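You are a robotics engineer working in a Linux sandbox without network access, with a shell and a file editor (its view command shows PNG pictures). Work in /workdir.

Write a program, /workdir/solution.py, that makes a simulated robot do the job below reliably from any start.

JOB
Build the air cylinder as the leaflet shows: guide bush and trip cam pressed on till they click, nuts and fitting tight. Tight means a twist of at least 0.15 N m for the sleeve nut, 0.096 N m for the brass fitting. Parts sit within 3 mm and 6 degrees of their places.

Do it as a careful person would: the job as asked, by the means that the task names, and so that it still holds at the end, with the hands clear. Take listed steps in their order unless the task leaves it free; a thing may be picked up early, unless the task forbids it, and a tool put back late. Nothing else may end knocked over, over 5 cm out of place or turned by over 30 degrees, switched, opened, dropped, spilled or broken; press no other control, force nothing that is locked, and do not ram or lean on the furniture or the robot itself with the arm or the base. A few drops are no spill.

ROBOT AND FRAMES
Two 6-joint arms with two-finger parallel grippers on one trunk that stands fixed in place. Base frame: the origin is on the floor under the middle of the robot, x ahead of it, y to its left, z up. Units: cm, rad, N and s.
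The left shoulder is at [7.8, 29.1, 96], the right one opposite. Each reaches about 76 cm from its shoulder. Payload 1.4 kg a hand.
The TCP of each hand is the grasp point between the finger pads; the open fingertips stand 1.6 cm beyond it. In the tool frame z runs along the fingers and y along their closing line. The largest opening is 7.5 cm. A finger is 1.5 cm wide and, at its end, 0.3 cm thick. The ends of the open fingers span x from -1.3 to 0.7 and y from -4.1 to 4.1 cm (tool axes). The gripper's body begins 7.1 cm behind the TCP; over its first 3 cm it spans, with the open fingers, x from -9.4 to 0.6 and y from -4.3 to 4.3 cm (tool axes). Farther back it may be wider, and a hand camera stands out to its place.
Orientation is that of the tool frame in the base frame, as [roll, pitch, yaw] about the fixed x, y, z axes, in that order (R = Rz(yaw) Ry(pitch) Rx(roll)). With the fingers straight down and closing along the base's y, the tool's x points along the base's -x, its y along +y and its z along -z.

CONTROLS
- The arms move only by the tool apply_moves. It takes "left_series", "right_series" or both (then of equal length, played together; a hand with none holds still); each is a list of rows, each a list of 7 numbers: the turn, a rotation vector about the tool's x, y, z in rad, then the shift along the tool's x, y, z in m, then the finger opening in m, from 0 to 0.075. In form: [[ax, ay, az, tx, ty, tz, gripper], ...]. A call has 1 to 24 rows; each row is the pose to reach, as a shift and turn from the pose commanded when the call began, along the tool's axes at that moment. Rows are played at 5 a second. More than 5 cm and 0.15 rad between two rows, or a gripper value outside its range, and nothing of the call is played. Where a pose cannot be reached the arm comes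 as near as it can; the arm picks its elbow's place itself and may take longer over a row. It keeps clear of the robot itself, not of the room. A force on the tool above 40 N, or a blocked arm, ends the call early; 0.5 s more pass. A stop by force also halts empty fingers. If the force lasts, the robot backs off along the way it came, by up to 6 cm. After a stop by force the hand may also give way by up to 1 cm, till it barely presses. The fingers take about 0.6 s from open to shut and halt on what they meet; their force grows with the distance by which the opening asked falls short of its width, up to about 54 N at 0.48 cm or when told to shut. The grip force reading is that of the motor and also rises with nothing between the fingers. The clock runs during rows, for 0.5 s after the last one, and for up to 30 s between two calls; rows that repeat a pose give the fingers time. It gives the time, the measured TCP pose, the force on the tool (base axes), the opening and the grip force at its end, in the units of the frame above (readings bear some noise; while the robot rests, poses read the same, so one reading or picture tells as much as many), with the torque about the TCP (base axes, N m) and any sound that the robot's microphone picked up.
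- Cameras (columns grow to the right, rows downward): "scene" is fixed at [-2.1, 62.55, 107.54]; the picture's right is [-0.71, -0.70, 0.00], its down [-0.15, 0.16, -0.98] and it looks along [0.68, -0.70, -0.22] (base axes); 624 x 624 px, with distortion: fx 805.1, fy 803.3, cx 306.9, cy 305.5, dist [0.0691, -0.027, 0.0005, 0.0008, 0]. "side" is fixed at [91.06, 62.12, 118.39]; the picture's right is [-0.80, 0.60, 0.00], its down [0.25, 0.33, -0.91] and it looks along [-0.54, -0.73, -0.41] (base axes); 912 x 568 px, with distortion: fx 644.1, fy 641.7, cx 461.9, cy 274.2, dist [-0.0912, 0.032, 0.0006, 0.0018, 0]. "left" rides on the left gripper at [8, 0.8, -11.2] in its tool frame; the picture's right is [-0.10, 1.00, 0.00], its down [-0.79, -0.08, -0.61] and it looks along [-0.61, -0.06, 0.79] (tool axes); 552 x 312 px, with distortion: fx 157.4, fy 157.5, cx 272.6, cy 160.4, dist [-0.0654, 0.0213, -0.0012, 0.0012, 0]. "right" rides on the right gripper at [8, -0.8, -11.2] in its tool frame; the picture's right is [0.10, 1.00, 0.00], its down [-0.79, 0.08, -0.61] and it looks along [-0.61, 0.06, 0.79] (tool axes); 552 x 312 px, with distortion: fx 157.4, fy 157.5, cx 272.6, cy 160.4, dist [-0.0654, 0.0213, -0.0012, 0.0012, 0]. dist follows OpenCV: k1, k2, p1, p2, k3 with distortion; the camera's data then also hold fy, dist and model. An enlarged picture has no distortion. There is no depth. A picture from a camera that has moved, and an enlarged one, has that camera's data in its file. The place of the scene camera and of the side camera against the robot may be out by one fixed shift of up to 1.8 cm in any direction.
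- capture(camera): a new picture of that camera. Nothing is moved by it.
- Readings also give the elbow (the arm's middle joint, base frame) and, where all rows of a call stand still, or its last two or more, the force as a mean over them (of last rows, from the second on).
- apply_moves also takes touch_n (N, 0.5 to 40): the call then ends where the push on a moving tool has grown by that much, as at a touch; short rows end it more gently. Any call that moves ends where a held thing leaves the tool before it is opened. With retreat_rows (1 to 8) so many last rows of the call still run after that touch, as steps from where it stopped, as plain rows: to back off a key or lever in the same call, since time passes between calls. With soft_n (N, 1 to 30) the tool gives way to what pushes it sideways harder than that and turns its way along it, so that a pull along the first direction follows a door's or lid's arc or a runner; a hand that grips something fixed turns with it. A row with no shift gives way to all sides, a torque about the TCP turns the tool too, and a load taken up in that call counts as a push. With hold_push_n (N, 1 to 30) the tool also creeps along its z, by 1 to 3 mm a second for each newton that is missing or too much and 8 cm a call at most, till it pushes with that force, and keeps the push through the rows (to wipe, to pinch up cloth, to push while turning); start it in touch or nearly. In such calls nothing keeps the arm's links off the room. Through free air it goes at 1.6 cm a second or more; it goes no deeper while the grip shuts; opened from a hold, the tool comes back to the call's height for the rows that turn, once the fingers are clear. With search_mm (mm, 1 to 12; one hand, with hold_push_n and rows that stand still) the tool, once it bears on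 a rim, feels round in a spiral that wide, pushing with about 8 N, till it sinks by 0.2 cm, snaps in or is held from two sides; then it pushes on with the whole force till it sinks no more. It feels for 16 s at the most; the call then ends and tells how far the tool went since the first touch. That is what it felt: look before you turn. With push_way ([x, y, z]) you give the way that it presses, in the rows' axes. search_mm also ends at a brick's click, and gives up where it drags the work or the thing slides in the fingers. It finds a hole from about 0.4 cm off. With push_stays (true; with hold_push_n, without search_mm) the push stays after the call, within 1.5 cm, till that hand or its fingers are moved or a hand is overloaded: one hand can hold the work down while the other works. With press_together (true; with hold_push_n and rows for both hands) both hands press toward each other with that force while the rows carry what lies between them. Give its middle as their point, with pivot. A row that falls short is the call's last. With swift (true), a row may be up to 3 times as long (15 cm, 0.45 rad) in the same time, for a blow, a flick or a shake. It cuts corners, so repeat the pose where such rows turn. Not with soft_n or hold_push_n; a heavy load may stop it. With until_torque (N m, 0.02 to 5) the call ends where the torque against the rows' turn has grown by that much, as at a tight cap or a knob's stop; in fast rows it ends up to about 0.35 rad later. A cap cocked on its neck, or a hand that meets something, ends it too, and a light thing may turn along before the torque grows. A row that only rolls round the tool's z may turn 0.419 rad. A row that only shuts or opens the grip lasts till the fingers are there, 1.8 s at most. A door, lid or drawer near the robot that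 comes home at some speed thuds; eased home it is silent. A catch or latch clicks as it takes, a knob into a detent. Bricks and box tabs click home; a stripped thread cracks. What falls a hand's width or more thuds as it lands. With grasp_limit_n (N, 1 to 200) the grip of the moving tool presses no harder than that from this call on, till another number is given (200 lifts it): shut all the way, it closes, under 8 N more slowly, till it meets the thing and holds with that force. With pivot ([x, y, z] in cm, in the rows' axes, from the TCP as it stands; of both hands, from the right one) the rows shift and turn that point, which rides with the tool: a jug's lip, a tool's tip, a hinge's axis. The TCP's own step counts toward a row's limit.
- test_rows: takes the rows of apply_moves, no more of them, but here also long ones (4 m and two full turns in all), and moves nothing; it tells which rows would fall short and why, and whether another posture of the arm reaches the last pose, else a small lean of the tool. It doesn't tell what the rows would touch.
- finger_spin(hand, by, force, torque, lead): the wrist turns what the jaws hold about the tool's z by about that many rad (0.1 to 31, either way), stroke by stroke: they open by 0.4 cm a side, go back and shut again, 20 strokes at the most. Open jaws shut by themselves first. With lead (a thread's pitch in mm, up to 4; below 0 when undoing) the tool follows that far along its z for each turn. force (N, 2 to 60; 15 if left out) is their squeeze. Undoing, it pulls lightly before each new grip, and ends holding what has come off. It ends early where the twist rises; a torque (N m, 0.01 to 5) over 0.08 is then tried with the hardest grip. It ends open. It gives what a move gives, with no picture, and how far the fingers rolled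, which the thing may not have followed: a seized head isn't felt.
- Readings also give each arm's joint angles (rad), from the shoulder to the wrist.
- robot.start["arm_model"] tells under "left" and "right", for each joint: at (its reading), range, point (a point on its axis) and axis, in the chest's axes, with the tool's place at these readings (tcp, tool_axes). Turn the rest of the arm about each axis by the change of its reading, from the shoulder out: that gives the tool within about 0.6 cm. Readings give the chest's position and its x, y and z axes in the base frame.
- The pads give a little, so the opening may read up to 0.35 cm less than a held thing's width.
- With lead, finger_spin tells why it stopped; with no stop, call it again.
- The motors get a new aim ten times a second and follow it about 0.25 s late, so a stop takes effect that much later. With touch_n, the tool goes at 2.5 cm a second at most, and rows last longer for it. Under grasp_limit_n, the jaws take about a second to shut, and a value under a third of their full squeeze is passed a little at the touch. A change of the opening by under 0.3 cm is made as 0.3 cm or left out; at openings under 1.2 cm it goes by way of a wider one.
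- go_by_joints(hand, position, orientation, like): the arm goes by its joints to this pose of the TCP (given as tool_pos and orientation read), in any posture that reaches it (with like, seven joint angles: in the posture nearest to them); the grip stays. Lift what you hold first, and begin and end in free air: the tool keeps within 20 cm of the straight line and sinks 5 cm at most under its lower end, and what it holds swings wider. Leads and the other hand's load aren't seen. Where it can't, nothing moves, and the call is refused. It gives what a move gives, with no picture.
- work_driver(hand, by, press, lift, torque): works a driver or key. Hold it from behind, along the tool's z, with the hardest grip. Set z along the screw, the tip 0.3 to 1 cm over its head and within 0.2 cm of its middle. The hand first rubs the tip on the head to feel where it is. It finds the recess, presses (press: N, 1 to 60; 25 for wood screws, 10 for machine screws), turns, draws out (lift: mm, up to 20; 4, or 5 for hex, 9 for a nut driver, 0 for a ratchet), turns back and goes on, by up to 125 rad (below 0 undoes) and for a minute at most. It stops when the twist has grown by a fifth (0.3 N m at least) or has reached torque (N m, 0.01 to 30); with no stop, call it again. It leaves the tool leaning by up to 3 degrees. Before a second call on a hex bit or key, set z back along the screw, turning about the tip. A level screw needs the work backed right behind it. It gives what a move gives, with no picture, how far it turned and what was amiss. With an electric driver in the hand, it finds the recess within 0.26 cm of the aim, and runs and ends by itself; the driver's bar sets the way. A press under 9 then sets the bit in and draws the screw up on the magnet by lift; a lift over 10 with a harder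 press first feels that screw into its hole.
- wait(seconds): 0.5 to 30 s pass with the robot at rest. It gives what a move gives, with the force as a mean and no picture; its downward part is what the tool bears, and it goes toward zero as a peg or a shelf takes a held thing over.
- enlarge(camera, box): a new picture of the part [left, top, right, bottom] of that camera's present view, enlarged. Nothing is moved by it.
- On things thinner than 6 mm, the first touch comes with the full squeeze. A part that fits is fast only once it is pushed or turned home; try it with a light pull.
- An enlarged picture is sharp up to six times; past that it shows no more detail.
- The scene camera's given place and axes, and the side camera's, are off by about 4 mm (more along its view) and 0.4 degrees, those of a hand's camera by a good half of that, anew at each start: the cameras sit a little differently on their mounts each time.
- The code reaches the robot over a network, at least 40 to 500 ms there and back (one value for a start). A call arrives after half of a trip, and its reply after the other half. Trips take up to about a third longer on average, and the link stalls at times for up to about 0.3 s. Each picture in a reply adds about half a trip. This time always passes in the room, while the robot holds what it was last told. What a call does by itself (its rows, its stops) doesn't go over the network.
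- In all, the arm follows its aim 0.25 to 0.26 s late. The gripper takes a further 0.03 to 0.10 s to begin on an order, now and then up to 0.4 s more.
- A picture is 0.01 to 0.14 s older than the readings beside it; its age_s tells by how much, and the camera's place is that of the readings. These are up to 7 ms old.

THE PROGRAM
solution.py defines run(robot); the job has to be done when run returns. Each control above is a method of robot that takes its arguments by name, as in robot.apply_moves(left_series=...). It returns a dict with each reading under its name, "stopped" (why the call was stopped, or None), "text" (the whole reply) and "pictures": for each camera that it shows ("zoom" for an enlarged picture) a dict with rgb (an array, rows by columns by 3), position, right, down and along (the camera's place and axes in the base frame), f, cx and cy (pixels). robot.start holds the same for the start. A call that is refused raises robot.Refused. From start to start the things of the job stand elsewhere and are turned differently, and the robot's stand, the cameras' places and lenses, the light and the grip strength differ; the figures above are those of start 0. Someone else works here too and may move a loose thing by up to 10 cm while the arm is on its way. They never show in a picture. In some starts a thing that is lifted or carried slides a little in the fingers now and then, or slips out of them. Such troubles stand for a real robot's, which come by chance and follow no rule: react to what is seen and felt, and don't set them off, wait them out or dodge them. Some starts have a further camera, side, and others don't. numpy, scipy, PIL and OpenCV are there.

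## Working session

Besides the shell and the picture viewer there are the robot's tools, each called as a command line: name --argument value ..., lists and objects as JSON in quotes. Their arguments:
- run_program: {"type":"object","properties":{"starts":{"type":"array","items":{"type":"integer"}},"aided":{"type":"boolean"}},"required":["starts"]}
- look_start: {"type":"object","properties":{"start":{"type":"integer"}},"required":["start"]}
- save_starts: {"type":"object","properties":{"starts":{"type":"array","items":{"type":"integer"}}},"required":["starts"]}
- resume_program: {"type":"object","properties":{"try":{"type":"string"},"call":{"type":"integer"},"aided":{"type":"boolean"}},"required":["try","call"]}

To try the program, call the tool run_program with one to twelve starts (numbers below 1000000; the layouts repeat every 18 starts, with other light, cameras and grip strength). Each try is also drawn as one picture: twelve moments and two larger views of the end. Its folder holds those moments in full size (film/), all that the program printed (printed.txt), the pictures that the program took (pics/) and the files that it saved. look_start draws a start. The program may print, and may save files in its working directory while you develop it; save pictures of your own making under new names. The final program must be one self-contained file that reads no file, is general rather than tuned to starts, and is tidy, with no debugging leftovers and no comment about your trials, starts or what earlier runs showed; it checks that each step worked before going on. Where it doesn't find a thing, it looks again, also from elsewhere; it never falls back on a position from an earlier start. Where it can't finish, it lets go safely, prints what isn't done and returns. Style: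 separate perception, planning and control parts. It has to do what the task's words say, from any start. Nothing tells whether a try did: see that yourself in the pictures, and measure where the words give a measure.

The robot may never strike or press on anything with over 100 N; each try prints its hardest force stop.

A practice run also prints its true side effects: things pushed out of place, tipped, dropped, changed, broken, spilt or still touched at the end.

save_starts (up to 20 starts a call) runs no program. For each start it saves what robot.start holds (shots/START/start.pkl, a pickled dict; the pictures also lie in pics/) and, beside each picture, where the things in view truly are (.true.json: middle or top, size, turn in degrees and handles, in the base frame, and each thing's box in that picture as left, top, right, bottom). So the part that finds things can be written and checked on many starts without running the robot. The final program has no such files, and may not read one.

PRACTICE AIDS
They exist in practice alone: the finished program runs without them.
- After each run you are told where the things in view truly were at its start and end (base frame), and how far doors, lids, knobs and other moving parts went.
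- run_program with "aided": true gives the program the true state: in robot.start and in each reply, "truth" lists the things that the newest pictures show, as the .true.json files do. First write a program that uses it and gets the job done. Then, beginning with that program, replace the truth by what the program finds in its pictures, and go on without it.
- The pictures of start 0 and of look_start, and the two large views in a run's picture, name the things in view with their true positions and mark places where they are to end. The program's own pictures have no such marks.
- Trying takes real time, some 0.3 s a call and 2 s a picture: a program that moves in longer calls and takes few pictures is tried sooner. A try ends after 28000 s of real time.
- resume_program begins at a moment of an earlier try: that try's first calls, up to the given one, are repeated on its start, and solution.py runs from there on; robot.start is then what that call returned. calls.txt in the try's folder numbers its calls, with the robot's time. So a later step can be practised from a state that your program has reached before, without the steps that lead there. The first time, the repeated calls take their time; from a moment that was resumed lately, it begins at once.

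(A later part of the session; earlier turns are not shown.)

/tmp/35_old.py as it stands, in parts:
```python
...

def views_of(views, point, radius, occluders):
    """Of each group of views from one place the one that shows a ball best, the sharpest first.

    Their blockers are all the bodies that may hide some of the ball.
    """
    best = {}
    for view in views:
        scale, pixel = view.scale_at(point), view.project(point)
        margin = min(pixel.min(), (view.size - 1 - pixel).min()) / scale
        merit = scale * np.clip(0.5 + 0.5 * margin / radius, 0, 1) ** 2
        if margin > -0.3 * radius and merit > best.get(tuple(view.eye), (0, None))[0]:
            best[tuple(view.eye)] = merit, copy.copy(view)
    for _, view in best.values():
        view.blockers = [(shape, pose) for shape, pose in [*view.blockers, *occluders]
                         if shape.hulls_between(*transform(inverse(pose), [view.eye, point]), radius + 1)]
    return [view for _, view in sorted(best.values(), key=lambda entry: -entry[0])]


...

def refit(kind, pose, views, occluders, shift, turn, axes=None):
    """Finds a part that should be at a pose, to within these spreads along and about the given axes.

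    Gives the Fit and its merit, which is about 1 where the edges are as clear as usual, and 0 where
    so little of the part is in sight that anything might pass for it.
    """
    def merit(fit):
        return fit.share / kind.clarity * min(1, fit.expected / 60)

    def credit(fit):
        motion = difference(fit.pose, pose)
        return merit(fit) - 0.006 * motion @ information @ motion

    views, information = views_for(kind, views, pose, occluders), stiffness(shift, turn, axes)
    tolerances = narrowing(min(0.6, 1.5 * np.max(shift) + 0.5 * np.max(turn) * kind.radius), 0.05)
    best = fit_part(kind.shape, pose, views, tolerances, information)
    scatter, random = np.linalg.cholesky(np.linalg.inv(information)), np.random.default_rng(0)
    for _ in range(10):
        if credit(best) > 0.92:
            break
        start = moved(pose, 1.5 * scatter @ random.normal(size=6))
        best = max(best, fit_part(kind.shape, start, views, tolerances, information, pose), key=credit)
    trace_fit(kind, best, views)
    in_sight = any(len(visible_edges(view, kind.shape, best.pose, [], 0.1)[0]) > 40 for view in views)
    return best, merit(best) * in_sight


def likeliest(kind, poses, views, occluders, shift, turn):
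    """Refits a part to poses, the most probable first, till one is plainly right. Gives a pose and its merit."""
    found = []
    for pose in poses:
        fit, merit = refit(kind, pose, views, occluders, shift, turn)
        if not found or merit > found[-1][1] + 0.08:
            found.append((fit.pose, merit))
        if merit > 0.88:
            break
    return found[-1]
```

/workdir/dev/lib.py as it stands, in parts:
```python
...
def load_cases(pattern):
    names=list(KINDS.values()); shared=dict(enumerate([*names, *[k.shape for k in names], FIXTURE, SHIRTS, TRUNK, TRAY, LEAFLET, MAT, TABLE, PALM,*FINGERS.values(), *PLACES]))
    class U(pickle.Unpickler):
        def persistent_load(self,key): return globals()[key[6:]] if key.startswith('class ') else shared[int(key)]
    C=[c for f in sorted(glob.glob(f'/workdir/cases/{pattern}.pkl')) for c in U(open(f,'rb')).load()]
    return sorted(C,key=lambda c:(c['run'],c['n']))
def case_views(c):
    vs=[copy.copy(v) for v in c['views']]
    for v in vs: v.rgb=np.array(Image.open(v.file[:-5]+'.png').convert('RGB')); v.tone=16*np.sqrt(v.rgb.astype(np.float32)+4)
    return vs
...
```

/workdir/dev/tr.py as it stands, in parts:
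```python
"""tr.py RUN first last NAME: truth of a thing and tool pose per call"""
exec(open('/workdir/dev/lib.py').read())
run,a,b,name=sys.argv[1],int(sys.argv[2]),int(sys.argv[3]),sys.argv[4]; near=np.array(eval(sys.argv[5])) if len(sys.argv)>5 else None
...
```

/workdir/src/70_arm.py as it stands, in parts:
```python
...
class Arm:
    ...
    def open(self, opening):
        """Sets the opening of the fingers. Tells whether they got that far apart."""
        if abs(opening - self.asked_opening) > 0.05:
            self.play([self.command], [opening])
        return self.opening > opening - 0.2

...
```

```bash
cd /workdir && export OMP_NUM_THREADS=1 OPENBLAS_NUM_THREADS=1 && ls cases | tr '\n' ' ' && cat > /tmp/cmp.py <<'EOF'
exec(open('/workdir/dev/lib.py').read())
new_refit=refit
src=open('/tmp/35_old.py').read(); exec(src[src.index('def refit('):src.index('def likeliest(')].replace('def refit(','def old_refit('))
C=[c for c in load_cases('02[35]_start*')]
import collections; print(collections.Counter((c['who'],round(float(np.max(c['shift'])),2)) for c in C))
def job(i):
    c=C[i]; vs=case_views(c); hand=[v for v in vs if v.camera==c['side']]; out={}
    held=c['who']=='held' and np.max(c['shift'])<0.3
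    for mode,views in (('all',vs),('hand',hand)):
        if mode=='hand' and not held: continue
        a=(c['kind'],c['pose'],views,c['occluders'],c['shift'],c['turn'],c['axes'])
        for tag,f in (('old',lambda:old_refit(*a)),('new',lambda:new_refit(*a,0.02 if held else np.inf)))+((('new.05',lambda:new_refit(*a,0.05)),) if mode=='hand' else ()):
            fit,m=f(); out[mode,tag]=(fit.pose,m)
    return dict(run=c['run'],n=c['n'],who=c['who'],shift=float(np.max(c['shift'])),kind=c['kind'].name,pose=c['pose'],truth=c['truth'],out=out)
import multiprocessing as mp
rnd=np.random.default_rng(0)
idx=[i for i,c in enumerate(C) if (c['who']=='held' and np.max(c['shift'])==0.25) or rnd.random()<0.4]
print(len(idx),flush=True); t=time.time()
with mp.Pool(2) as p: R=p.map(job,idx,4)
pickle.dump(R,open('/tmp/cmp.pkl','wb')); print(time.time()-t)
EOF
timeout 560 python3 /tmp/cmp.py
```

```text
023_start0_1.pkl 023_start0_2.pkl 023_start0_3.pkl 023_start0_4.pkl 023_start0_5.pkl 023_start0_6.pkl 023_start11_1.pkl 023_start11_2.pkl 023_start11_3.pkl 023_start11_4.pkl 023_start11_5.pkl 023_start11_6.pkl 023_start11_7.pkl 023_start12_1.pkl 023_start12_2.pkl 023_start12_3.pkl 023_start12_4.pkl 023_start12_5.pkl 023_start12_6.pkl 023_start12_7.pkl 023_start13_1.pkl 023_start13_2.pkl 023_start13_3.pkl 023_start13_4.pkl 023_start13_5.pkl 023_start13_6.pkl 023_start1_1.pkl 023_start1_10.pkl 023_start1_11.pkl 023_start1_12.pkl 023_start1_13.pkl 023_start1_14.pkl 023_start1_15.pkl 023_start1_16.pkl 023_start1_17.pkl 023_start1_18.pkl 023_start1_2.pkl 023_start1_23.pkl 023_start1_24.pkl 023_start1_3.pkl 023_start1_4.pkl 023_start1_5.pkl 023_start1_6.pkl 023_start1_7.pkl 023_start1_8.pkl 023_start1_9.pkl 023_start2_1.pkl 023_start2_2.pkl 023_start2_3.pkl 023_start2_4.pkl 023_start2_5.pkl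 023_start2_6.pkl 023_start2_7.pkl 023_start2_8.pkl 023_start4_1.pkl 023_start4_10.pkl 023_start4_11.pkl 023_start4_12.pkl 023_start4_13.pkl 023_start4_14.pkl 023_start4_15.pkl 023_start4_16.pkl 023_start4_17.pkl 023_start4_18.pkl 023_start4_2.pkl 023_start4_23.pkl 023_start4_24.pkl 023_start4_3.pkl 023_start4_4.pkl 023_start4_5.pkl 023_start4_6.pkl 023_start4_7.pkl 023_start4_8.pkl 023_start4_9.pkl 023_start7_1.pkl 023_start7_10.pkl 023_start7_11.pkl 023_start7_12.pkl 023_start7_13.pkl 023_start7_14.pkl 023_start7_15.pkl 023_start7_16.pkl 023_start7_17.pkl 023_start7_18.pkl 023_start7_2.pkl 023_start7_23.pkl 023_start7_24.pkl 023_start7_3.pkl 023_start7_4.pkl 023_start7_5.pkl 023_start7_6.pkl 023_start7_7.pkl 023_start7_8.pkl 023_start7_9.pkl 024_start38_11.pkl 024_start49_2.pkl 024_start50_2.pkl 024_start62_12.pkl 025_start56_1.pkl 025_start56_10.pkl 025_start56_11.pkl 025_start56_12.pkl 025_start56_13.pkl 025_start56_14.pkl 025_start56_2.pkl 025_start56_23.pkl 025_start56_24.pkl 025_start56_3.pkl 025_start56_5.pkl 025_start56_6.pkl 025_start56_7.pkl 025_start56_8.pkl 025_start56_9.pkl 025_start57_1.pkl 025_start57_10.pkl 025_start57_12.pkl 025_start57_13.pkl 025_start57_14.pkl 025_start57_2.pkl 025_start57_23.pkl 025_start57_24.pkl 025_start57_3.pkl 025_start57_5.pkl 025_start57_6.pkl 025_start57_7.pkl 025_start57_8.pkl 025_start57_9.pkl 025_start60_11.pkl 025_start60_12.pkl 025_start60_13.pkl 025_start60_14.pkl 025_start60_23.pkl 025_start60_24.pkl 025_start60_5.pkl 025_start60_6.pkl 025_start60_7.pkl 025_start60_9.pkl 025_start64_11.pkl 025_start64_12.pkl 025_start64_13.pkl 025_start64_14.pkl 025_start64_23.pkl 025_start64_24.pkl 025_start64_5.pkl 025_start64_6.pkl 025_start64_7.pkl 025_start64_9.pkl 025_start68_11.pkl 025_start68_12.pkl 025_start68_13.pkl 025_start68_14.pkl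 025_start68_23.pkl 025_start68_24.pkl 025_start68_5.pkl 025_start68_6.pkl 025_start68_7.pkl 025_start68_9.pkl 025_start69_11.pkl 025_start69_12.pkl 025_start69_13.pkl 025_start69_14.pkl 025_start69_23.pkl 025_start69_24.pkl 025_start69_5.pkl 025_start69_6.pkl 025_start69_7.pkl 025_start69_9.pkl 025_start71_11.pkl 025_start71_12.pkl 025_start71_13.pkl 025_start71_14.pkl 025_start71_23.pkl 025_start71_24.pkl 025_start71_5.pkl 025_start71_6.pkl 025_start71_7.pkl 025_start71_9.pkl 025_start80_11.pkl 025_start80_12.pkl 025_start80_13.pkl 025_start80_14.pkl 025_start80_23.pkl 025_start80_24.pkl 025_start80_5.pkl 025_start80_6.pkl 025_start80_7.pkl 025_start80_9.pkl fresh_023_start0.pkl fresh_023_start11.pkl fresh_023_start12.pkl fresh_023_start2.pkl sight023_start1.pk sight023_start11.pk sight023_start12.pk sight023_start2.pk Traceback (most recent call last):
  File "/tmp/cmp.py", line 5, in <module>
    import collections; print(collections.Counter((c['who'],round(float(np.max(c['shift'])),2)) for c in C))
                              ~~~~~~~~~~~~~~~~~~~^^^^^^^^^^^^^^^^^^^^^^^^^^^^^^^^^^^^^^^^^^^^^^^^^^^^^^^^^^
    self.update(iterable, **kwds)
    ~~~~~~~~~~~^^^^^^^^^^^^^^^^^^
    _count_elements(self, iterable)
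    ~~~~~~~~~~~~~~~^^^^^^^^^^^^^^^^
  File "/tmp/cmp.py", line 5, in <genexpr>
    import collections; print(collections.Counter((c['who'],round(float(np.max(c['shift'])),2)) for c in C))
                                                                               ~^^^^^^^^^
KeyError: 'shift'
```

```bash
cd /workdir && export OMP_NUM_THREADS=1 OPENBLAS_NUM_THREADS=1 && sed -i "s/^C=\[c for c in load_cases('02\[35\]_start\*')\]/C=[c for c in load_cases('02[35]_start*') if 'shift' in c]/" /tmp/cmp.py && timeout 560 python3 /tmp/cmp.py
```

```text
Counter({('lying', 0.15): 522, ('lying', 0.25): 285, ('held', 0.15): 151, ('held', 0.1): 122, ('held', 0.3): 106, ('held', 0.25): 100, ('held', 0.6): 64, ('guide', 0.1): 53, ('lying', 0.45): 33, ('lying', 0.08): 10})
633
```

```bash
cd /workdir && export OMP_NUM_THREADS=1 OPENBLAS_NUM_THREADS=1 && pkill -f cmp.py; python3 - <<'EOF'
s=open('/tmp/cmp.py').read()
s=s[:s.index('print(len(idx)')]+'''idx=list(rnd.permutation(idx)); R=[]; t=time.time()
with mp.Pool(2) as p:
    for r in p.imap_unordered(job,idx):
        R.append(r)
        if len(R)%20==0: pickle.dump(R,open('/tmp/cmp.pkl','wb')); print(len(R),time.time()-t,flush=True)
'''
open('/tmp/cmp.py','w').write(s)
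EOF
(nohup python3 /tmp/cmp.py > /tmp/cmp.log 2>&1 &) ; cat src/00_head.py src/10_geometry.py src/20_kit.py src/25_parts.py src/27_hand.py src/28_job.py src/38_room.py
```

```text
"""Builds the tie-rod air cylinder of the leaflet.

Lengths are in cm and angles in rad. Unless a name says otherwise, poses are 4 x 4 matrices in
the kit frame: its origin is on the mat under the cylinder's axis, z points up, and the air
port lies toward -y.
"""
import collections
import contextlib
import copy
import functools
import itertools

import cv2
import numpy as np
from scipy.ndimage import gaussian_filter1d
from scipy.sparse.csgraph import dijkstra
from scipy.spatial import ConvexHull
from scipy.spatial.transform import Rotation


# =============================================================================================
# Geometry
# =============================================================================================

X_AXIS, Y_AXIS, Z_AXIS = np.eye(3)
FLIP = np.diag([1.0, -1, -1, 1])


def norm(v):
    return float(np.sqrt(np.dot(v, v)))


def unit(v):
    v = np.asarray(v, float)
    return v / (np.linalg.norm(v, axis=-1, keepdims=True) + 1e-12)


def cross_matrix(v):
    return np.array([[0, -v[2], v[1]], [v[2], 0, -v[0]], [-v[1], v[0], 0]])


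def cross(a, b):
    return cross_matrix(a) @ b


def rotation(vector):
    """Rotation matrix of a rotation vector."""
    return cv2.Rodrigues(np.asarray(vector, float))[0]


def rotation_vector(matrix):
    return Rotation.from_matrix(matrix).as_rotvec()


def angle_between(a, b):
    return float(np.arctan2(norm(cross(a, b)), np.dot(a, b)))


def swing(a, b):
    """The least rotation that takes direction a to direction b."""
    axis = cross(a, b)
    if norm(axis) < 1e-9:
        axis = cross(a, X_AXIS if abs(a[0]) < 0.9 else Y_AXIS)
    return rotation(unit(axis) * angle_between(a, b))


def heading(azimuth):
    return np.array([np.cos(azimuth), np.sin(azimuth), 0.0])


def frame(position=(0, 0, 0), axes=None):
    pose = np.eye(4)
    pose[:3, 3] = position
    if axes is not None:
        pose[:3, :3] = axes
    return pose


def inverse(pose):
    return frame(-pose[:3, :3].T @ pose[:3, 3], pose[:3, :3].T)


def transform(pose, points):
    return np.asarray(points, float) @ pose[:3, :3].T + pose[:3, 3]


def shifted(pose, shift):
    return frame(pose[:3, 3] + shift, pose[:3, :3])


def turned(pose, matrix, about):
    return frame(about + matrix @ (pose[:3, 3] - about), matrix @ pose[:3, :3])


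def moved(pose, motion):
    """A pose after a shift (motion[:3]) and a turn about its own origin (motion[3:])."""
    return frame(pose[:3, 3] + motion[:3], rotation(motion[3:]) @ pose[:3, :3])


def difference(pose, origin):
    """The motion that takes origin to pose."""
    return np.r_[pose[:3, 3] - origin[:3, 3], rotation_vector(pose[:3, :3] @ origin[:3, :3].T)]


def line_of_poses(start, goal, step, turn_step):
    """Poses from start (left out) to goal, at most step and turn_step apart."""
    motion = difference(goal, start)
    count = max(1, int(np.ceil(max(norm(motion[:3]) / step, norm(motion[3:]) / turn_step))))
    return [moved(start, motion * i / count) for i in range(1, count + 1)]


def circle_points(radius, count):
    angles = (np.arange(count) + 0.5) * 2 * np.pi / count
    return radius * np.stack([np.cos(angles), np.sin(angles), np.zeros(count)], 1)


def grid(xs, ys, zs=(0,)):
    return np.array(list(itertools.product(xs, ys, zs)), float)


def cloud(points):
    """Points as columns of four numbers, for fast tests against planes."""
    return np.c_[points, np.ones(len(points))].T.astype(np.float32)


def placed(pose, clouds):
    return [(pose.astype(np.float32) @ centres, radius) for centres, radius in clouds]


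class Hull:
    """A convex solid."""

    def __init__(self, corners):
        hull = ConvexHull(corners)
        self.corners = hull.points[hull.vertices]
        self.triangles = hull.points[hull.simplices]
        planes = hull.equations[np.unique(hull.equations.round(4) + 0.0, axis=0, return_index=True)[1]]
        self.normals, self.offsets = planes[:, :3], planes[:, 3]
        self.centre = (self.corners.min(0) + self.corners.max(0)) / 2
        self.radius = float(np.linalg.norm(self.corners - self.centre, axis=1).max())

    def distance(self, points):
        """Signed distance of points: exact over the faces, a little short round the edges."""
        return (points @ self.normals.T + self.offsets).max(-1)

    def hides(self, points, eye, slack):
        """Which points the solid, shrunk by slack, hides from the eye."""
        at_eye = self.normals @ eye + self.offsets + slack
        nearness = -(self.normals / np.where(np.abs(at_eye) < 1e-9, 1e-9, at_eye)[:, None]) @ (points - eye).T
        return nearness[at_eye > 0].min(0, initial=np.inf) > nearness[at_eye <= 0].max(0, initial=1.0)


class Shape:
    """A rigid body made of convex solids, with the edges that a camera sees on it."""

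    def __init__(self):
        self.hulls, self.rims, self.walls, self.lines = [], [], [], []
        self.balls = np.zeros((0, 4))

    def add_hull(self, corners):
        hull = Hull(np.array(corners, float))
        self.hulls.append(hull)
        self.balls = np.vstack([self.balls, [*hull.centre, hull.radius]])
        return self

    def add_box(self, xs, ys, zs, edges=True, bevel=0.0):
        """A box; bevel cuts its top edges."""
        def square(z, inset):
            (x0, x1), (y0, y1) = (xs[0] + inset, xs[1] - inset), (ys[0] + inset, ys[1] - inset)
            return [(x0, y0, z), (x1, y0, z), (x1, y1, z), (x0, y1, z)]
        levels = [square(zs[0], 0), square(zs[1] - bevel, 0)] + ([square(zs[1], bevel)] if bevel else [])
        self.add_hull(sum(levels, []))
        if edges:
            self.lines += [(level[i], level[i - 1]) for level in levels for i in range(4)]
            self.lines += list(zip(levels[0], levels[1]))
        return self

    def add_round(self, profile, at=(0, 0), edges=True, sides=16):
        """A convex solid of revolution about z, from (radius, height) pairs going upward."""
        self.add_hull(np.vstack([circle_points(r, sides) + [*at, z] for r, z in profile]))
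        if edges:
            self.add_rims(profile, at)
            self.walls += [(*at, *low, *high) for low, high in zip(profile, profile[1:])
                           if high[1] - low[1] > 0.25]
        return self

    def add_limb(self, start, end, radius):
        """A rod with blunt ends."""
        ball = radius * unit([way for way in itertools.product((-1, 0, 1), repeat=3) if np.count_nonzero(way) % 2])
        return self.add_hull(np.vstack([start + 1.1 * ball, end + 1.1 * ball]))

    def add_rims(self, rims, at=(0, 0)):
        self.rims += [(*at, r, z) for r, z in rims]
        return self

    def edge_points(self, eye, spacing):
        """Points and tangents along the edges and along the outline seen from the eye."""
        points, tangents = [np.zeros((0, 3))], [np.zeros((0, 3))]
        for x, y, r, z in self.rims:
            ring = circle_points(1.0, max(12, int(2 * np.pi * r / spacing)))
            points.append(ring * r + [x, y, z])
            tangents.append(ring[:, [1, 0, 2]] * [-1, 1, 0])
        lines = list(self.lines)
        for x, y, r0, z0, r1, z1 in self.walls:
            way = eye - [x, y, z0]
            cosine = (r0 + (r1 - r0) / (z1 - z0) * way[2]) / (np.hypot(way[0], way[1]) + 1e-9)
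            if abs(cosine) < 1:
                for side in (-1, 1):
                    out = heading(np.arctan2(way[1], way[0]) + side * np.arccos(cosine))
                    lines.append((out * r0 + [x, y, z0], out * r1 + [x, y, z1]))
        for a, b in lines:
            a, way = np.asarray(a, float), np.subtract(b, a, dtype=float)
            count = max(2, int(norm(way) / spacing))
            points.append(a + way * ((np.arange(count) + 0.5) / count)[:, None])
            tangents.append(np.tile(unit(way), (count, 1)))
        return np.vstack(points), np.vstack(tangents)

    def skin(self, spacing):
        """Points spread over the surface, with those that stand out farthest among them."""
        points = []
        for a, b, c in np.vstack([hull.triangles for hull in self.hulls]):
            count = int(2 * max(norm(b - a), norm(c - a)) / spacing) + 1
            u, v = np.triu_indices(count + 1)
            points.append(a + np.outer(u, b - a) / count + np.outer(count - v, c - a) / count)
        points = np.vstack(points)
        points = points[np.argsort(-np.linalg.norm(points - points.mean(0), axis=1))]
        return points[np.unique(np.floor(points / spacing + 0.31), axis=0, return_index=True)[1]]

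    def distance(self, points):
        return np.min([hull.distance(points) for hull in self.hulls], 0)

    def hulls_between(self, eye, centre, radius):
        """The solids that may stand between the eye and a ball."""
        ways, line = self.balls[:, :3] - eye, centre - eye
        gaps = ways - np.clip(ways @ line / (line @ line + 1e-9), 0, 1)[:, None] * line
        return [self.hulls[i] for i in np.flatnonzero((gaps * gaps).sum(1) < (self.balls[:, 3] + radius) ** 2)]


class Silhouette(Shape):
    """A body of which only the outline is to be seen."""

    def edge_points(self, eye, spacing):
        points, tangents = super().edge_points(eye, spacing)
        outline = self.distance(points + 0.5 * unit(points - eye)) > -0.03
        return points[outline], tangents[outline]


def hidden_by(bodies, points, eye, slack=0.012):
    """Which points any of the bodies, given as (shape, pose) and shrunk by slack, hides from the eye."""
    hidden = np.zeros(len(points), bool)
    if not len(points):
        return hidden
    low, high = points.min(0), points.max(0)
    centre, radius = (low + high) / 2, norm(high - low) / 2 + abs(slack)
    for shape, pose in bodies:
        axes, origin = pose[:3, :3], pose[:3, 3]
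        own_eye = (eye - origin) @ axes
        hulls = shape.hulls_between(own_eye, (centre - origin) @ axes, radius)
        if hulls:
            own = (points - origin) @ axes
            rays = unit(own - own_eye)
            for hull in hulls:
                way = hull.centre - own_eye
                near = np.flatnonzero((way @ way - (rays @ way) ** 2 < (hull.radius + abs(slack)) ** 2) & ~hidden)
                if len(near):
                    hidden[near] = hull.hides(own[near], own_eye, slack)
    return hidden

# =============================================================================================
# The kit: dimensions of the mat, the fixture and the parts
# =============================================================================================

MAT_X, MAT_Y, TABLE_Z, TABLE_FRONT = (-20.0, 13.0), (-28.0, 28.0), -0.8, -23.8
WASHER_PEGS, PEG_TOP = [(-12.5, y) for y in (7.8, 2.6, -2.6, -7.8)], 0.9
BUSH_HOLDER, FITTING_HOLDER = (-13.5, 22.5), (1.5, -15.0)
PRINTED_CIRCLES = ([(7, 22.5, 2.145), (5, 15, 1.475), (-2.5, 22.5, 2.47), (*BUSH_HOLDER, 1.42),
                    (-14, 15, 1.872), (*FITTING_HOLDER, 1.365), (1.5, -22, 1.475)]
                   + [(x, y, 1.365) for x in (-6.5, -13.5) for y in (-15, -22)]
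                   + [(x, y, 1.075) for x, y in WASHER_PEGS])
PRINTED_SQUARE, PRINT_Z, PRINT_WIDTH = (-5.0, 15.0, 3.172), 0.02, 0.11
TIE_RODS = [(x, y) for x in (2.2, -2.2) for y in (2.2, -2.2)]
PLATE, TIE_ROD_TOP, BLOCK_TOP, RECESS_FLOOR = (4.7, 9.1, 1.42), 14.7, 3.8, 3.2
PORT, PORT_TOP = (0.0, -6.4), 3.14


def printed_pattern():
    pattern = Shape()
    pattern.rims = [(x, y, r, PRINT_Z) for x, y, r in PRINTED_CIRCLES]
    x, y, half = PRINTED_SQUARE
    corners = [(x + a * half, y + b * half, PRINT_Z) for a, b in ((-1, -1), (1, -1), (1, 1), (-1, 1))]
    pattern.lines = [(corners[i], corners[i - 1]) for i in range(4)]
    return pattern


def fixture_shape():
    """The base with its tie rods, and the pegs and holders that stand on the mat."""
    shape = Shape().add_box((-4.7, 4.7), (-9.1, 9.1), (0, 1.42), edges=False)
    shape.add_box((-2.9, 2.9), (-2.9, 2.9), (1.42, BLOCK_TOP), bevel=0.1).add_rims([(2.39, BLOCK_TOP)])
    shape.add_box((-1.4, 1.4), (-7.8, -2.9), (1.42, PORT_TOP)).add_rims([(0.56, PORT_TOP)], PORT)
    for at in TIE_RODS:
        shape.add_round([(0.29, BLOCK_TOP), (0.29, TIE_ROD_TOP - 0.14), (0.17, TIE_ROD_TOP)], at, sides=10)
    for x, y in itertools.product((-1, 1), repeat=2):
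        shape.add_box(sorted((3.4 * x, 5.7 * x)), sorted((7.9 * y, 10.1 * y)), (0, 1.0), edges=False)
    for at in WASHER_PEGS:
        shape.add_round([(0.56, 0), (0.56, PEG_TOP)], at, sides=10)
        shape.add_round([(0.29, PEG_TOP), (0.29, 1.55)], at, edges=False, sides=6)
    shape.add_round([(1.15, 0), (1.15, 1.0)], BUSH_HOLDER)
    shape.add_round([(1.05, 0), (1.05, 0.75)], FITTING_HOLDER)
    return shape


def tray_shape():
    """The tray with its heap of cloths; the origin is at the middle of the wall that faces the mat."""
    tray = Shape().add_box((-22.6, 22.6), (0, 30), (TABLE_Z, 5.2), edges=False)
    tray.add_hull([(x, y, 5.2) for x in (-22, 22) for y in (2.5, 29)] + [(x, y, 15) for x in (-18, 18) for y in (10, 25)])
    tray.lines = [((-20, y, 5.2), (20, y, 5.2)) for y in (0, 30)] + [((x, 3, 5.2), (x, 27, 5.2)) for x in (-22.6, 22.6)]
    return tray


def leaflet_shape():
    """The leaflet on its stand; the origin is at the middle of its lower edge."""
    corners = [(0, -21, -0.5), (0, 21, -0.5), (14.5, 21, 25.7), (14.5, -21, 25.7)]
    leaflet = Shape().add_hull(corners + [(x, y, TABLE_Z) for x in (0, 17) for y in (-21, 21)])
    leaflet.lines = [(corners[i], corners[i - 1]) for i in range(4)]
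    return leaflet


PATTERN, FIXTURE, TRAY, LEAFLET = printed_pattern(), fixture_shape(), tray_shape(), leaflet_shape()
MAT = Shape().add_box(MAT_X, MAT_Y, (TABLE_Z, 0))
TABLE = Shape().add_box((TABLE_FRONT, 45), (-65, 68), (-4, TABLE_Z), edges=False)
SHIRTS = Shape().add_box((-22, 15), (-61, -30), (TABLE_Z, 3.6), edges=False)


def trunk_shape():
    """The robot's own body, in the base frame."""
    trunk = Shape().add_box((-7, 16.3), (-43, 43), (79.4, 85.7)).add_box((-6, 5), (-5, 5), (85.7, 170), edges=False)
    for side in (-1, 1):
        trunk.add_round([(4.0, 85.7), (4.0, 101)], (7.8, 29.1 * side), edges=False, sides=10)
    return trunk


TRUNK = trunk_shape()


GREY, HARDEST = np.array([0.38, 0.19, 0.42]), 200


class Kind:
    """One sort of part, as it sits in the cylinder: z points up and the origin is at half its height.

    tint holds the ranges of its colour, as tint_of gives it. solids are profiles of (radius, height
    over the foot), and rims are further circles to be seen on it. band (low, high, width) is where
    it is gripped, with a force of squeeze, and knob is a narrower end that will do as well. rests
    are the tilts from upright at which it lies still on a flat top. A reversible part fits either
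    way up.
    """

    SPINS = np.radians(np.arange(0, 360, 15))

    def __init__(self, name, tint, solids, rims, band, rests, squeeze=HARDEST, reversible=False, plate=None,
                 knob=None, slender=False, clarity=0.55, leans=np.arange(-180, 180, 10), body=Shape):
        self.name, self.tint, self.rests = name, np.array(tint, np.float32), rests
        self.squeeze, self.reversible, self.round, self.clarity = squeeze, reversible, plate is None, clarity
        self.grey = bool(((self.tint[:, 0] < GREY) & (GREY < self.tint[:, 1] + 0.1)).all())
        self.height = solids[-1][-1][1]
        half = self.height / 2
        self.foot, self.band, self.width = -half * Z_AXIS, (band[0] - half, band[1] - half), band[2]
        self.knob = knob and (knob[0] - half, knob[1] - half, knob[2])
        self.leans = np.radians(leans)
        self.spins = self.SPINS if self.round else self.SPINS[::6]
        self.shape = body().add_rims([(r, z - half) for r, z in rims])
        for profile in solids:
            self.shape.add_round([(r, z - half) for r, z in profile])
        if plate:
            self.shape.add_box((-self.width / 2, self.width / 2), (-self.width / 2, self.width / 2),
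                               (-half, plate - half), bevel=0.1)
            for at in TIE_RODS:
                self.shape.add_rims([(0.41, plate - half), (0.35, -half)], at)
        self.corners = np.vstack([hull.corners for hull in self.shape.hulls])
        self.radius = float(np.linalg.norm(self.corners, axis=1).max())
        self.clouds = [(cloud(self.shape.skin(0.35)), 0.0)]
        self.heart, self.bulk = np.zeros(3), self.shape
        if slender:
            self.heart, self.bulk = Z_AXIS * (0.6 - half), Shape()
            for profile in solids[:2]:
                self.bulk.add_round([(r, z - 0.6) for r, z in profile])
        probes = np.random.default_rng(0).uniform(-1, 1, (6000, 3)) * (np.abs(self.corners).max(0) + 1.2)
        depth = self.bulk.distance(probes)
        self.core = probes[depth < -0.1][:60] + self.heart
        self.shell = probes[(depth > 0.5) & (depth < 1.1)][:60] + self.heart

    def crown(self, pose):
        """Points round the top of a part that is at a pose."""
        corners = transform(pose, self.corners)
        return corners[corners[:, 2] > corners[:, 2].max() - 0.35]

    def standing(self, x, y, foot):
        return frame((x, y, foot + self.height / 2))


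UPRIGHT, FLAT, INVERTED = 0.0, np.pi / 2, np.pi
ANY, BRASS = (-9, 9), ((0.15, 0.75), (-9, -0.3), (-9, 9))
RING = Kind("buffer ring", ((0.74, 1.4), (-1.6, -0.3), ANY), [[(1.5, 0), (1.6, 0.1), (1.6, 0.9), (1.5, 1.0)]],
            [(0.75, 1.0), (0.75, 0)], (0.1, 0.9, 3.2), (UPRIGHT,), 5, reversible=True,
            leans=np.arange(-90, 90, 2.5))
BARREL = Kind("barrel", ((0.08, 0.33), (0.11, 0.28), (-0.45, 0.45)), [[(2.2, 0), (2.2, 8.4)]],
              [(1.97, 8.4), (1.97, 0)], (0.1, 8.3, 4.4), (UPRIGHT, FLAT), 15, reversible=True, clarity=0.41)
PISTON = Kind("piston", ((0.08, 0.44), (0.11, 0.26), ANY),
              [[(1.85, 0), (1.85, 0.3), (1.85, 0.9), (1.85, 1.2)], [(0.825, 1.2), (0.825, 1.7)],
               [(0.58, 1.7), (0.58, 12.22), (0.4, 12.4)]], [], (4.0, 12.2, 1.16), (UPRIGHT, FLAT + 0.115),
              slender=True)
SPRING = Kind("spring", ((0.6, 9), (-0.15, 0.3), ANY), [[(1.17, 0), (1.17, 5.8)]], [], (0.05, 5.75, 2.4),
              (UPRIGHT, FLAT), 20, reversible=True, body=Silhouette)
CAP = Kind("front cap", ((-0.5, 0.1), (0.45, 1.0), ANY), [[(1.3, 2.0), (1.3, 3.2)]], [(0.93, 3.2), (0.83, 0)],
           (0, 1.9, 5.8), (UPRIGHT, FLAT), plate=2.0, knob=(2.0, 3.2, 2.6))
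BUSH = Kind("guide bush", BRASS, [[(0.78, 0), (0.78, 1.0)], [(1.15, 1.0), (1.15, 1.9)]], [(0.65, 1.9), (0.65, 0)],
            (1.0, 1.9, 2.3), (UPRIGHT, FLAT, INVERTED), knob=(0, 1.0, 1.56))
WASHER = Kind("washer", ((0.3, 0.45), (0.12, 0.24), (0.4, 9)), [[(0.8, 0), (0.8, 0.4)]], [(0.36, 0.4), (0.36, 0)],
              (0, 0.4, 1.6), (UPRIGHT,), reversible=True, clarity=0.6)
NUT = Kind("sleeve nut", ((0.13, 0.46), (0.05, 0.28), (-9, -0.3)), [[(0.7, 0), (0.7, 1.8)], [(1.1, 1.8), (1.1, 3.0)]],
           [(0.43, 0), (0.33, 3.0)], (1.8, 3.0, 2.2), (UPRIGHT, FLAT, INVERTED), knob=(0, 1.8, 1.4))
CAM = Kind("trip cam", ((0.44, 0.66), (-9, -0.55), (-0.3, 9)), [[(1.2, 0), (1.2, 1.6), (0.7, 2.4)]], [(0.75, 0)],
           (0, 1.6, 2.4), (UPRIGHT, FLAT))
FITTING = Kind("brass fitting", BRASS, [[(0.45, 0), (0.45, 0.7)], [(0.9, 0.7), (0.9, 2.3)], [(0.75, 2.3), (0.75, 3.0)],
                                        [(0.7, 3.0), (0.7, 3.3)]], [], (0.7, 2.3, 1.8), (UPRIGHT, FLAT, INVERTED))


# The hand in its tool frame. A finger's section is (z, back x, front x, inner y, outer y), with y
# counted outward from the pad.
FINGER_SECTIONS = [(1.6, -0.6, 0.49, 0.0, 0.29), (0.0, -2.03, 0.5, 0.01, 0.57), (-1.12, -3.04, 0.5, 0.09, 0.77),
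                   (-2.3, -4.09, 0.5, 0.15, 1.26), (-3.7, -5.9, 0.55, 0.22, 2.0), (-4.9, -9.3, 0.6, 0.28, 2.65),
                   (-6.7, -9.3, 0.6, 0.3, 2.7)]
FINGERTIP, FULL_OPENING = 1.6, 7.5


def finger_shape(side):
    """A finger, with the edges that make its outline for the hand's own camera."""
    finger = Shape()
    levels = [[(back, side * inner, z), (front, side * outer, z), (front, side * inner, z), (back, side * outer, z)]
              for z, back, front, inner, outer in FINGER_SECTIONS]
    for low, high in zip(levels, levels[1:]):
        finger.add_hull(low + high)
    finger.lines = [(low[i], high[i]) for low, high in zip(levels[:3], levels[1:]) for i in (0, 1)]
    finger.lines += [(levels[0][2], levels[0][0]), (levels[0][2], levels[0][1])]
    return finger


def palm_shape():
    palm = Shape().add_box((-9.4, 0.6), (-4.3, 4.3), (-8.4, -6.2), edges=False)
    palm.add_box((-9.3, -7.0), (-1.5, 1.5), (-10.8, -8.4), edges=False)
    return palm.add_round([(2.9, -19.2), (2.9, -8.4)], (-4.4, 0), edges=False, sides=10)


def camera_arm_shape(offset):
    """The hand's camera on its stalk, offset along the closing line."""
    stalk = Shape().add_box((-1.5, 7.5), sorted((-0.5 * offset, 1.7 * offset)), (-12.9, -11.7), edges=False)
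    return stalk.add_hull([(x, offset + y, z) for y in (-1.3, 1.3)
                           for x, z in ((8.1, -13.8), (10.3, -12.2), (9.1, -10.4), (7.0, -11.9))])


FINGERS, PALM = {side: finger_shape(side) for side in (-1, 1)}, palm_shape()


def finger_bodies(pose, opening):
    return [(finger, pose @ frame((0, side * opening / 2, 0))) for side, finger in FINGERS.items()]


class Place:
    """Where a part belongs in the cylinder.

    foot is the height of its lower end there. On its way down that end first meets something at the
    height mouth (a part of the kind guide, or the fixture), and below caught it can no longer miss.
    Let go from up to drop higher, it comes to rest travel above its place; from there it is screwed
    to a twist (N m) or else pressed till it clicks. slack is how far off it may be seen: sideways,
    in height and in tilt.
    """

    def __init__(self, kind, at, foot, mouth, guide=None, caught=None, drop=0.0, travel=0.0, twist=None,
                 slack=(0.25, 0.2, 0.1)):
        self.kind, self.mouth, self.guide = kind, mouth, guide
        self.drop, self.travel, self.twist = drop, travel, twist
        self.pose, self.rest = kind.standing(*at, foot), kind.standing(*at, foot + travel)
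        self.depth = mouth - foot - travel
        self.caught = self.depth - (min(0.35, self.depth / 2) if caught is None else mouth - caught)
        self.slack = np.array(slack)

    def is_near(self, pose):
        return norm((pose - self.rest)[:3, 3]) < 3.0

    def misfit(self, pose):
        """How far a pose is from those in which the part rests or sits here, in units of the slack."""
        shift = pose[:3, 3] - self.pose[:3, 3]
        tilt = np.arccos(np.clip(abs(pose[2, 2]) if self.kind.reversible else pose[2, 2], -1, 1))
        return max(np.array([norm(shift[:2]), max(shift[2] - self.travel, -shift[2]), tilt]) / self.slack)


AXIS, BARREL_TOP, CAP_TOP, PISTON_TOP, PITCH = (0.0, 0.0), 11.6, 13.2, 16.6, 0.1
PLACES = [Place(RING, AXIS, RECESS_FLOOR, BLOCK_TOP, drop=3.6),
          Place(BARREL, AXIS, RECESS_FLOOR, BLOCK_TOP, drop=2.9, slack=(0.3, 0.25, 0.06)),
          Place(PISTON, AXIS, 4.2, BARREL_TOP, guide=BARREL, slack=(0.45, 0.3, 0.07)),
          Place(SPRING, AXIS, 5.7, PISTON_TOP, guide=PISTON, caught=5.95, drop=3.6, slack=(0.9, 0.8, 0.4)),
          Place(CAP, AXIS, 11.2, PISTON_TOP, caught=TIE_ROD_TOP - 0.4, drop=0.3, slack=(0.25, 0.25, 0.06)),
          Place(BUSH, AXIS, 13.42, PISTON_TOP, guide=PISTON, travel=0.1, slack=(0.25, 0.3, 0.12)),
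          *[Place(WASHER, at, CAP_TOP, TIE_ROD_TOP, drop=0.6, slack=(0.25, 0.25, 0.2)) for at in TIE_RODS],
          *[Place(NUT, at, 13.57, TIE_ROD_TOP, travel=0.63, twist=0.15, slack=(0.3, 0.22, 0.14)) for at in TIE_RODS],
          Place(CAM, AXIS, 15.6, PISTON_TOP, guide=BUSH, travel=0.1, slack=(0.3, 0.3, 0.12)),
          Place(FITTING, PORT, 2.5, PORT_TOP, travel=0.3, twist=0.096, slack=(0.3, 0.22, 0.14))]


def fit_furniture(shape, guesses, views, occluders, information):
    """The pose of a large body, fitted to whole pictures from several first guesses."""
    def find_marks(pose, tolerance):
        return [marks for view in views for marks in body_marks(view, shape, pose, occluders, tolerance, pixel_spacing=12)]

    fits = sorted((align(guess, find_marks, (2.5, 1.5, 0.7), information) for guess in guesses), key=lambda fit: -fit.share)
    return max((align(fit.pose, find_marks, (1.5, 1.0, 0.6, 0.35, 0.2), information) for fit in fits[:4]),
               key=lambda fit: fit.share)


def find_room(views, kit_origin):
    """The tray, the leaflet and the robot's trunk as bodies."""
    views = [view for view in views if view.distortion.any()]
    on_table, fixture = stiffness((3, 3, 0.05), (0.002, 0.002, 0.1)), [(FIXTURE, np.eye(4))]
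    trunk = fit_furniture(TRUNK, [frame((x, 0, z) - kit_origin) for x in (-2, 0, 2) for z in (-1.5, 1.5)], views, [],
                          stiffness(2, 0.001))
    tray = fit_furniture(TRAY, [frame((3, MAT_Y[1] + gap, 0)) for gap in (2.5, 4.5, 6.5)], views, [], on_table)
    leaflet = fit_furniture(LEAFLET, [frame((MAT_X[1] + gap, y, 0), rotation(Z_AXIS * turn)) for gap in (3.5, 6, 8.5)
                                      for y in (-6, -3, 0, 3, 6) for turn in (-0.12, 0, 0.12)], views, fixture, on_table)
    note("room", *[(f.pose[:3, 3], round(f.share, 2), int(f.expected)) for f in (trunk, tray, leaflet)])
    return [(TRUNK, trunk.pose), (TRAY, tray.pose), (LEAFLET, leaflet.pose)]
```

```bash
cd /workdir && cat /tmp/cmp.log; cat dev/note.py; cat dev/findtest.py | head -40
```

```text
Counter({('lying', 0.15): 522, ('lying', 0.25): 285, ('held', 0.15): 151, ('held', 0.1): 122, ('held', 0.3): 106, ('held', 0.25): 100, ('held', 0.6): 64, ('guide', 0.1): 53, ('lying', 0.45): 33, ('lying', 0.08): 10})


import time as _time, pickle, os
_T0 = _time.time()
np.set_printoptions(precision=3, suppress=True, linewidth=220)
_LOG = open("log.txt", "w")
_CALLS = open("trace.txt", "w")
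_REPLIES = open("replies.pkl", "wb")
_N = [0, 0, 0.0]
_NAMES = {'buffer ring': RING, 'cylinder barrel': BARREL, 'rodded piston': PISTON, 'return spring': SPRING, 'front cap': CAP,
          'guide bush': BUSH, 'nylon washer': WASHER, 'sleeve nut': NUT, 'trip cam': CAM, 'brass fitting': FITTING}
_TRUTH = {}
os.makedirs("fits", exist_ok=True)


def note(*words):
    print("%4.0f %4.0f #%d" % (_time.time() - _T0, _N[2], _N[0]), *words, file=_LOG, flush=True)


def trace_call(rig, control, arguments, reply):
    _N[0] += 1
    _N[2] = reply.get("time_s", _N[2])
    if reply.get("truth"):
        _TRUTH["now"] = reply["truth"]
    if "origin" not in _TRUTH and rig.robot.start.get("truth"):
        _TRUTH["origin"] = np.mean([t['centre'] for t in rig.robot.start["truth"] if 'washer' in t['name']], 0) + [12.5, 0, -1.1]
    pickle.dump((_N[0], control, arguments, {k: v for k, v in reply.items() if k not in ("pictures", "text")},
                 {arm.side: arm.command for arm in rig.arms}), _REPLIES)
    _REPLIES.flush()
    if control in ("capture", "enlarge"):
        return
    known = ("stopped", "text", "time_s", "pictures", "truth", "chest")
    extra = {k: v for k, v in reply.items() if not k.startswith(("left_", "right_") + known) and 'joints allow' not in k and k != 'stops so far'}
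    side = "left" if "left_series" in arguments or arguments.get("hand") == "left" else "right"
    rows = arguments.get(side + "_series", [])
    print(_N[0], _N[2], control, side, len(rows), np.array(rows[-1:]).ravel() * [1, 1, 1, 100, 100, 100, 100] if rows else "",
          {k: v for k, v in arguments.items() if "series" not in k}, "pos", reply.get(side + "_tool_pos"), "F", reply.get(side + "_wrist_force"),
          "T", reply.get(side + "_torque"), "w", reply.get(side + "_grip_width"), reply.get(side + "_gripper_force"), reply["stopped"], extra, file=_CALLS, flush=True)
    if reply["stopped"] or extra:
        note("   reply:", reply["stopped"], extra)


def trace_truth(kind, pose, arm=None):
    if "origin" not in _TRUTH or "now" not in _TRUTH:
        return ""
    things = [t for t in _TRUTH["now"] if _NAMES.get(t["name"]) is kind]
    if not things:
        return "truth: none"
    t = min(things, key=lambda t: norm(t["centre"] - _TRUTH["origin"] - pose[:3, 3]))
    extra = {k: v for k, v in t.items() if k not in ("name", "centre", "size", "yaw", "tilt", "foot_top_z", "box")}
    if arm:
        return "| true %s yaw %s tilt %s %s" % ((t["centre"] - _TRUTH["origin"]).round(2), t.get("yaw"), t.get("tilt"), extra or "")
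    return "| at %s tilt %.1f | true %s tilt %s" % (pose[:3, 3].round(2), np.degrees(np.arccos(np.clip(pose[2, 2], -1, 1))), (t["centre"] - _TRUTH["origin"]).round(2), t.get("tilt"))


def trace_way(carriage, way):
    carriage.log = way


def trace_found(finder, found):
    return [(round(float(m), 2), p[:3, 3].round(1).tolist(), p[:3, 2].round(1).tolist()) for p, m in found]


def trace_survey(surveyor, views):
    if _N[0] > 70:
        with open("survey_%d.pkl" % _N[0], "wb") as f:
            pickle.dump(dict(views=[view_dict(v) for v in views], room=[p for _, p in surveyor.scene.room],
                             parts=[(p.kind.name, p.pose, p.place is not None) for p in surveyor.scene.parts],
                             truth=_TRUTH.get("now"), origin=_TRUTH.get("origin")), f)


def trace_step(job, index):
    save_state(job, str(index))


def trace_fit(kind, fit, views):
    tiles_ = []
    for V in views[:4]:
        X, out = fit.pose[:3, 3], 260
        u, k = V.project(X), out / (2 * max(8, (kind.radius + 1.0) * V.scale_at(X)))
        im = cv2.warpAffine(V.rgb, np.array([[k, 0, out / 2 - k * u[0]], [0, k, out / 2 - k * u[1]]]), (out, out), flags=cv2.INTER_CUBIC)
        for q in (V.project(visible_edges(V, kind.shape, fit.pose, [], kind.radius / 12)[0]) - u) * k + out / 2:
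            if abs(q).max() < 2e3:
                cv2.circle(im, (int(q[0] * 16), int(q[1] * 16)), 8, (255, 0, 255), -1, cv2.LINE_AA, 4)
        tiles_.append(im)
    if tiles_:
        im = np.hstack(tiles_)
        cv2.putText(im, "%d %.2f" % (_N[0], fit.share / kind.clarity), (3, 14), 0, 0.5, (255, 255, 0), 1)
        cv2.imwrite("fits/%04d.jpg" % _N[0], im[..., ::-1])


def describe(h):
    g = inverse(h.station.pose) @ h.tool
    lean = np.degrees(np.arctan2(g[:3, 2] @ cross(g[:3, 1], Z_AXIS), -g[2, 2]))
    return '[%s t%d l%d r%.0f c%.1f at %s]' % (h.arm.side[0], np.degrees(np.arccos(-h.tool[2, 2])), round(lean), h.rise, h.cost, h.station.pose[:3, 3].round(1))


def view_dict(v):
    return dict(camera=v.camera, rgb=v.rgb, pose=v.pose, f=v.focal[0], fy=v.focal[1], cx=v.centre[0] + .5, cy=v.centre[1] + .5,
                dist=v.distortion, blockers=[([h.corners for h in s.hulls], p) for s, p in v.blockers])


_SHARED = dict(enumerate([*_NAMES.values(), *[k.shape for k in _NAMES.values()], FIXTURE, SHIRTS, TRUNK, TRAY, LEAFLET, MAT, TABLE, PALM,
                          *FINGERS.values(), *PLACES]))


def save_state(job, name):
    class P(pickle.Pickler):
        def persistent_id(self, obj):
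            if obj is job.rig.robot:
                return "robot"
            if isinstance(obj, type) and globals().get(obj.__name__) is obj:
                return "class " + obj.__name__
            return next((str(i) for i, o in _SHARED.items() if o is obj), None)
    job.rig.readings.pop("pictures", None)
    job.inspector.last_views = []
    with open("state_%s_%d.pkl" % (name, _N[0]), "wb") as f:
        P(f).dump((job, _TRUTH, _N))
    note("STATE", name)


def load_state(robot, path):
    class U(pickle.Unpickler):
        def persistent_load(self, key):
            return robot if key == "robot" else globals()[key[6:]] if key.startswith("class ") else _SHARED[int(key)]
    job, truth, n = U(open(path, "rb")).load()
    _TRUTH.update(truth)
    _N[:] = n
    job.rig.readings = dict(robot.start)
    for arm in job.rig.arms:
        arm.command, arm.asked_opening, arm.trim = arm.read_pose, min(arm.opening, FULL_OPENING), np.zeros(6)
    return job
exec(open('dev/lib.py').read())
def note(*a): pass
R=pickle.load(open('dev/truthfit.pkl','rb'))
def job(s):
    d,V=survey(s); st,tr,o=shot(s%18); T0=time.time(); out=[]
    if len(sys.argv)>1 and sys.argv[1]=='noside': V=[v for v in V if v.camera!='side']
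    room=[(FIXTURE,np.eye(4)),(SHIRTS,np.eye(4)),*zip((TRUNK,TRAY,LEAFLET),pickle.load(open('dev/rooms.pkl','rb'))[s])]
    F=PartFinder(V,room+[(WASHER.shape,WASHER.standing(*at,.9)) for at in WASHER_PEGS])
    for k,n in ((RING,1),(SPRING,1),(CAP,1),(CAM,1),(FITTING,1),(BUSH,1),(NUT,4),(BARREL,1),(PISTON,1))[:int(os.environ.get('N',99))]:
        t0=time.time(); P=F.find(k,n); ms=sorted([m[0] for m in F.log])[::-1]
        ok=[1 for p in P for r in R[s] if KINDS[r[0]] is k and norm(p[:3,3]-r[1][:3,3])<(0.2 if k is not SPRING else .35) and (abs if k.reversible else float)(p[:3,2]@r[1][:3,2])>np.cos(.1 if k is not SPRING else .15)]
        out.append(f'{k.name.split()[-1][:4]} '+'/'.join('%d'%(100*m) for m in ms[n-1:n+1])+('' if len(ok)==n else f' XXX{sorted(F.log)[::-1][:n+1]} TRUE {[(r[1][:3,3].round(1).tolist(),r[1][:3,2].round(1).tolist()) for r in R[s] if KINDS[r[0]] is k]}')+(f' ({time.time()-t0:.1f})' if s==18 else ''))
    print(s,'%.0fs'%(time.time()-T0),' '.join(out),flush=True)
import multiprocessing as mp
with mp.Pool(2) as p: p.map(job,[int(a) for a in sys.argv[2:]] or range(18,36))
```

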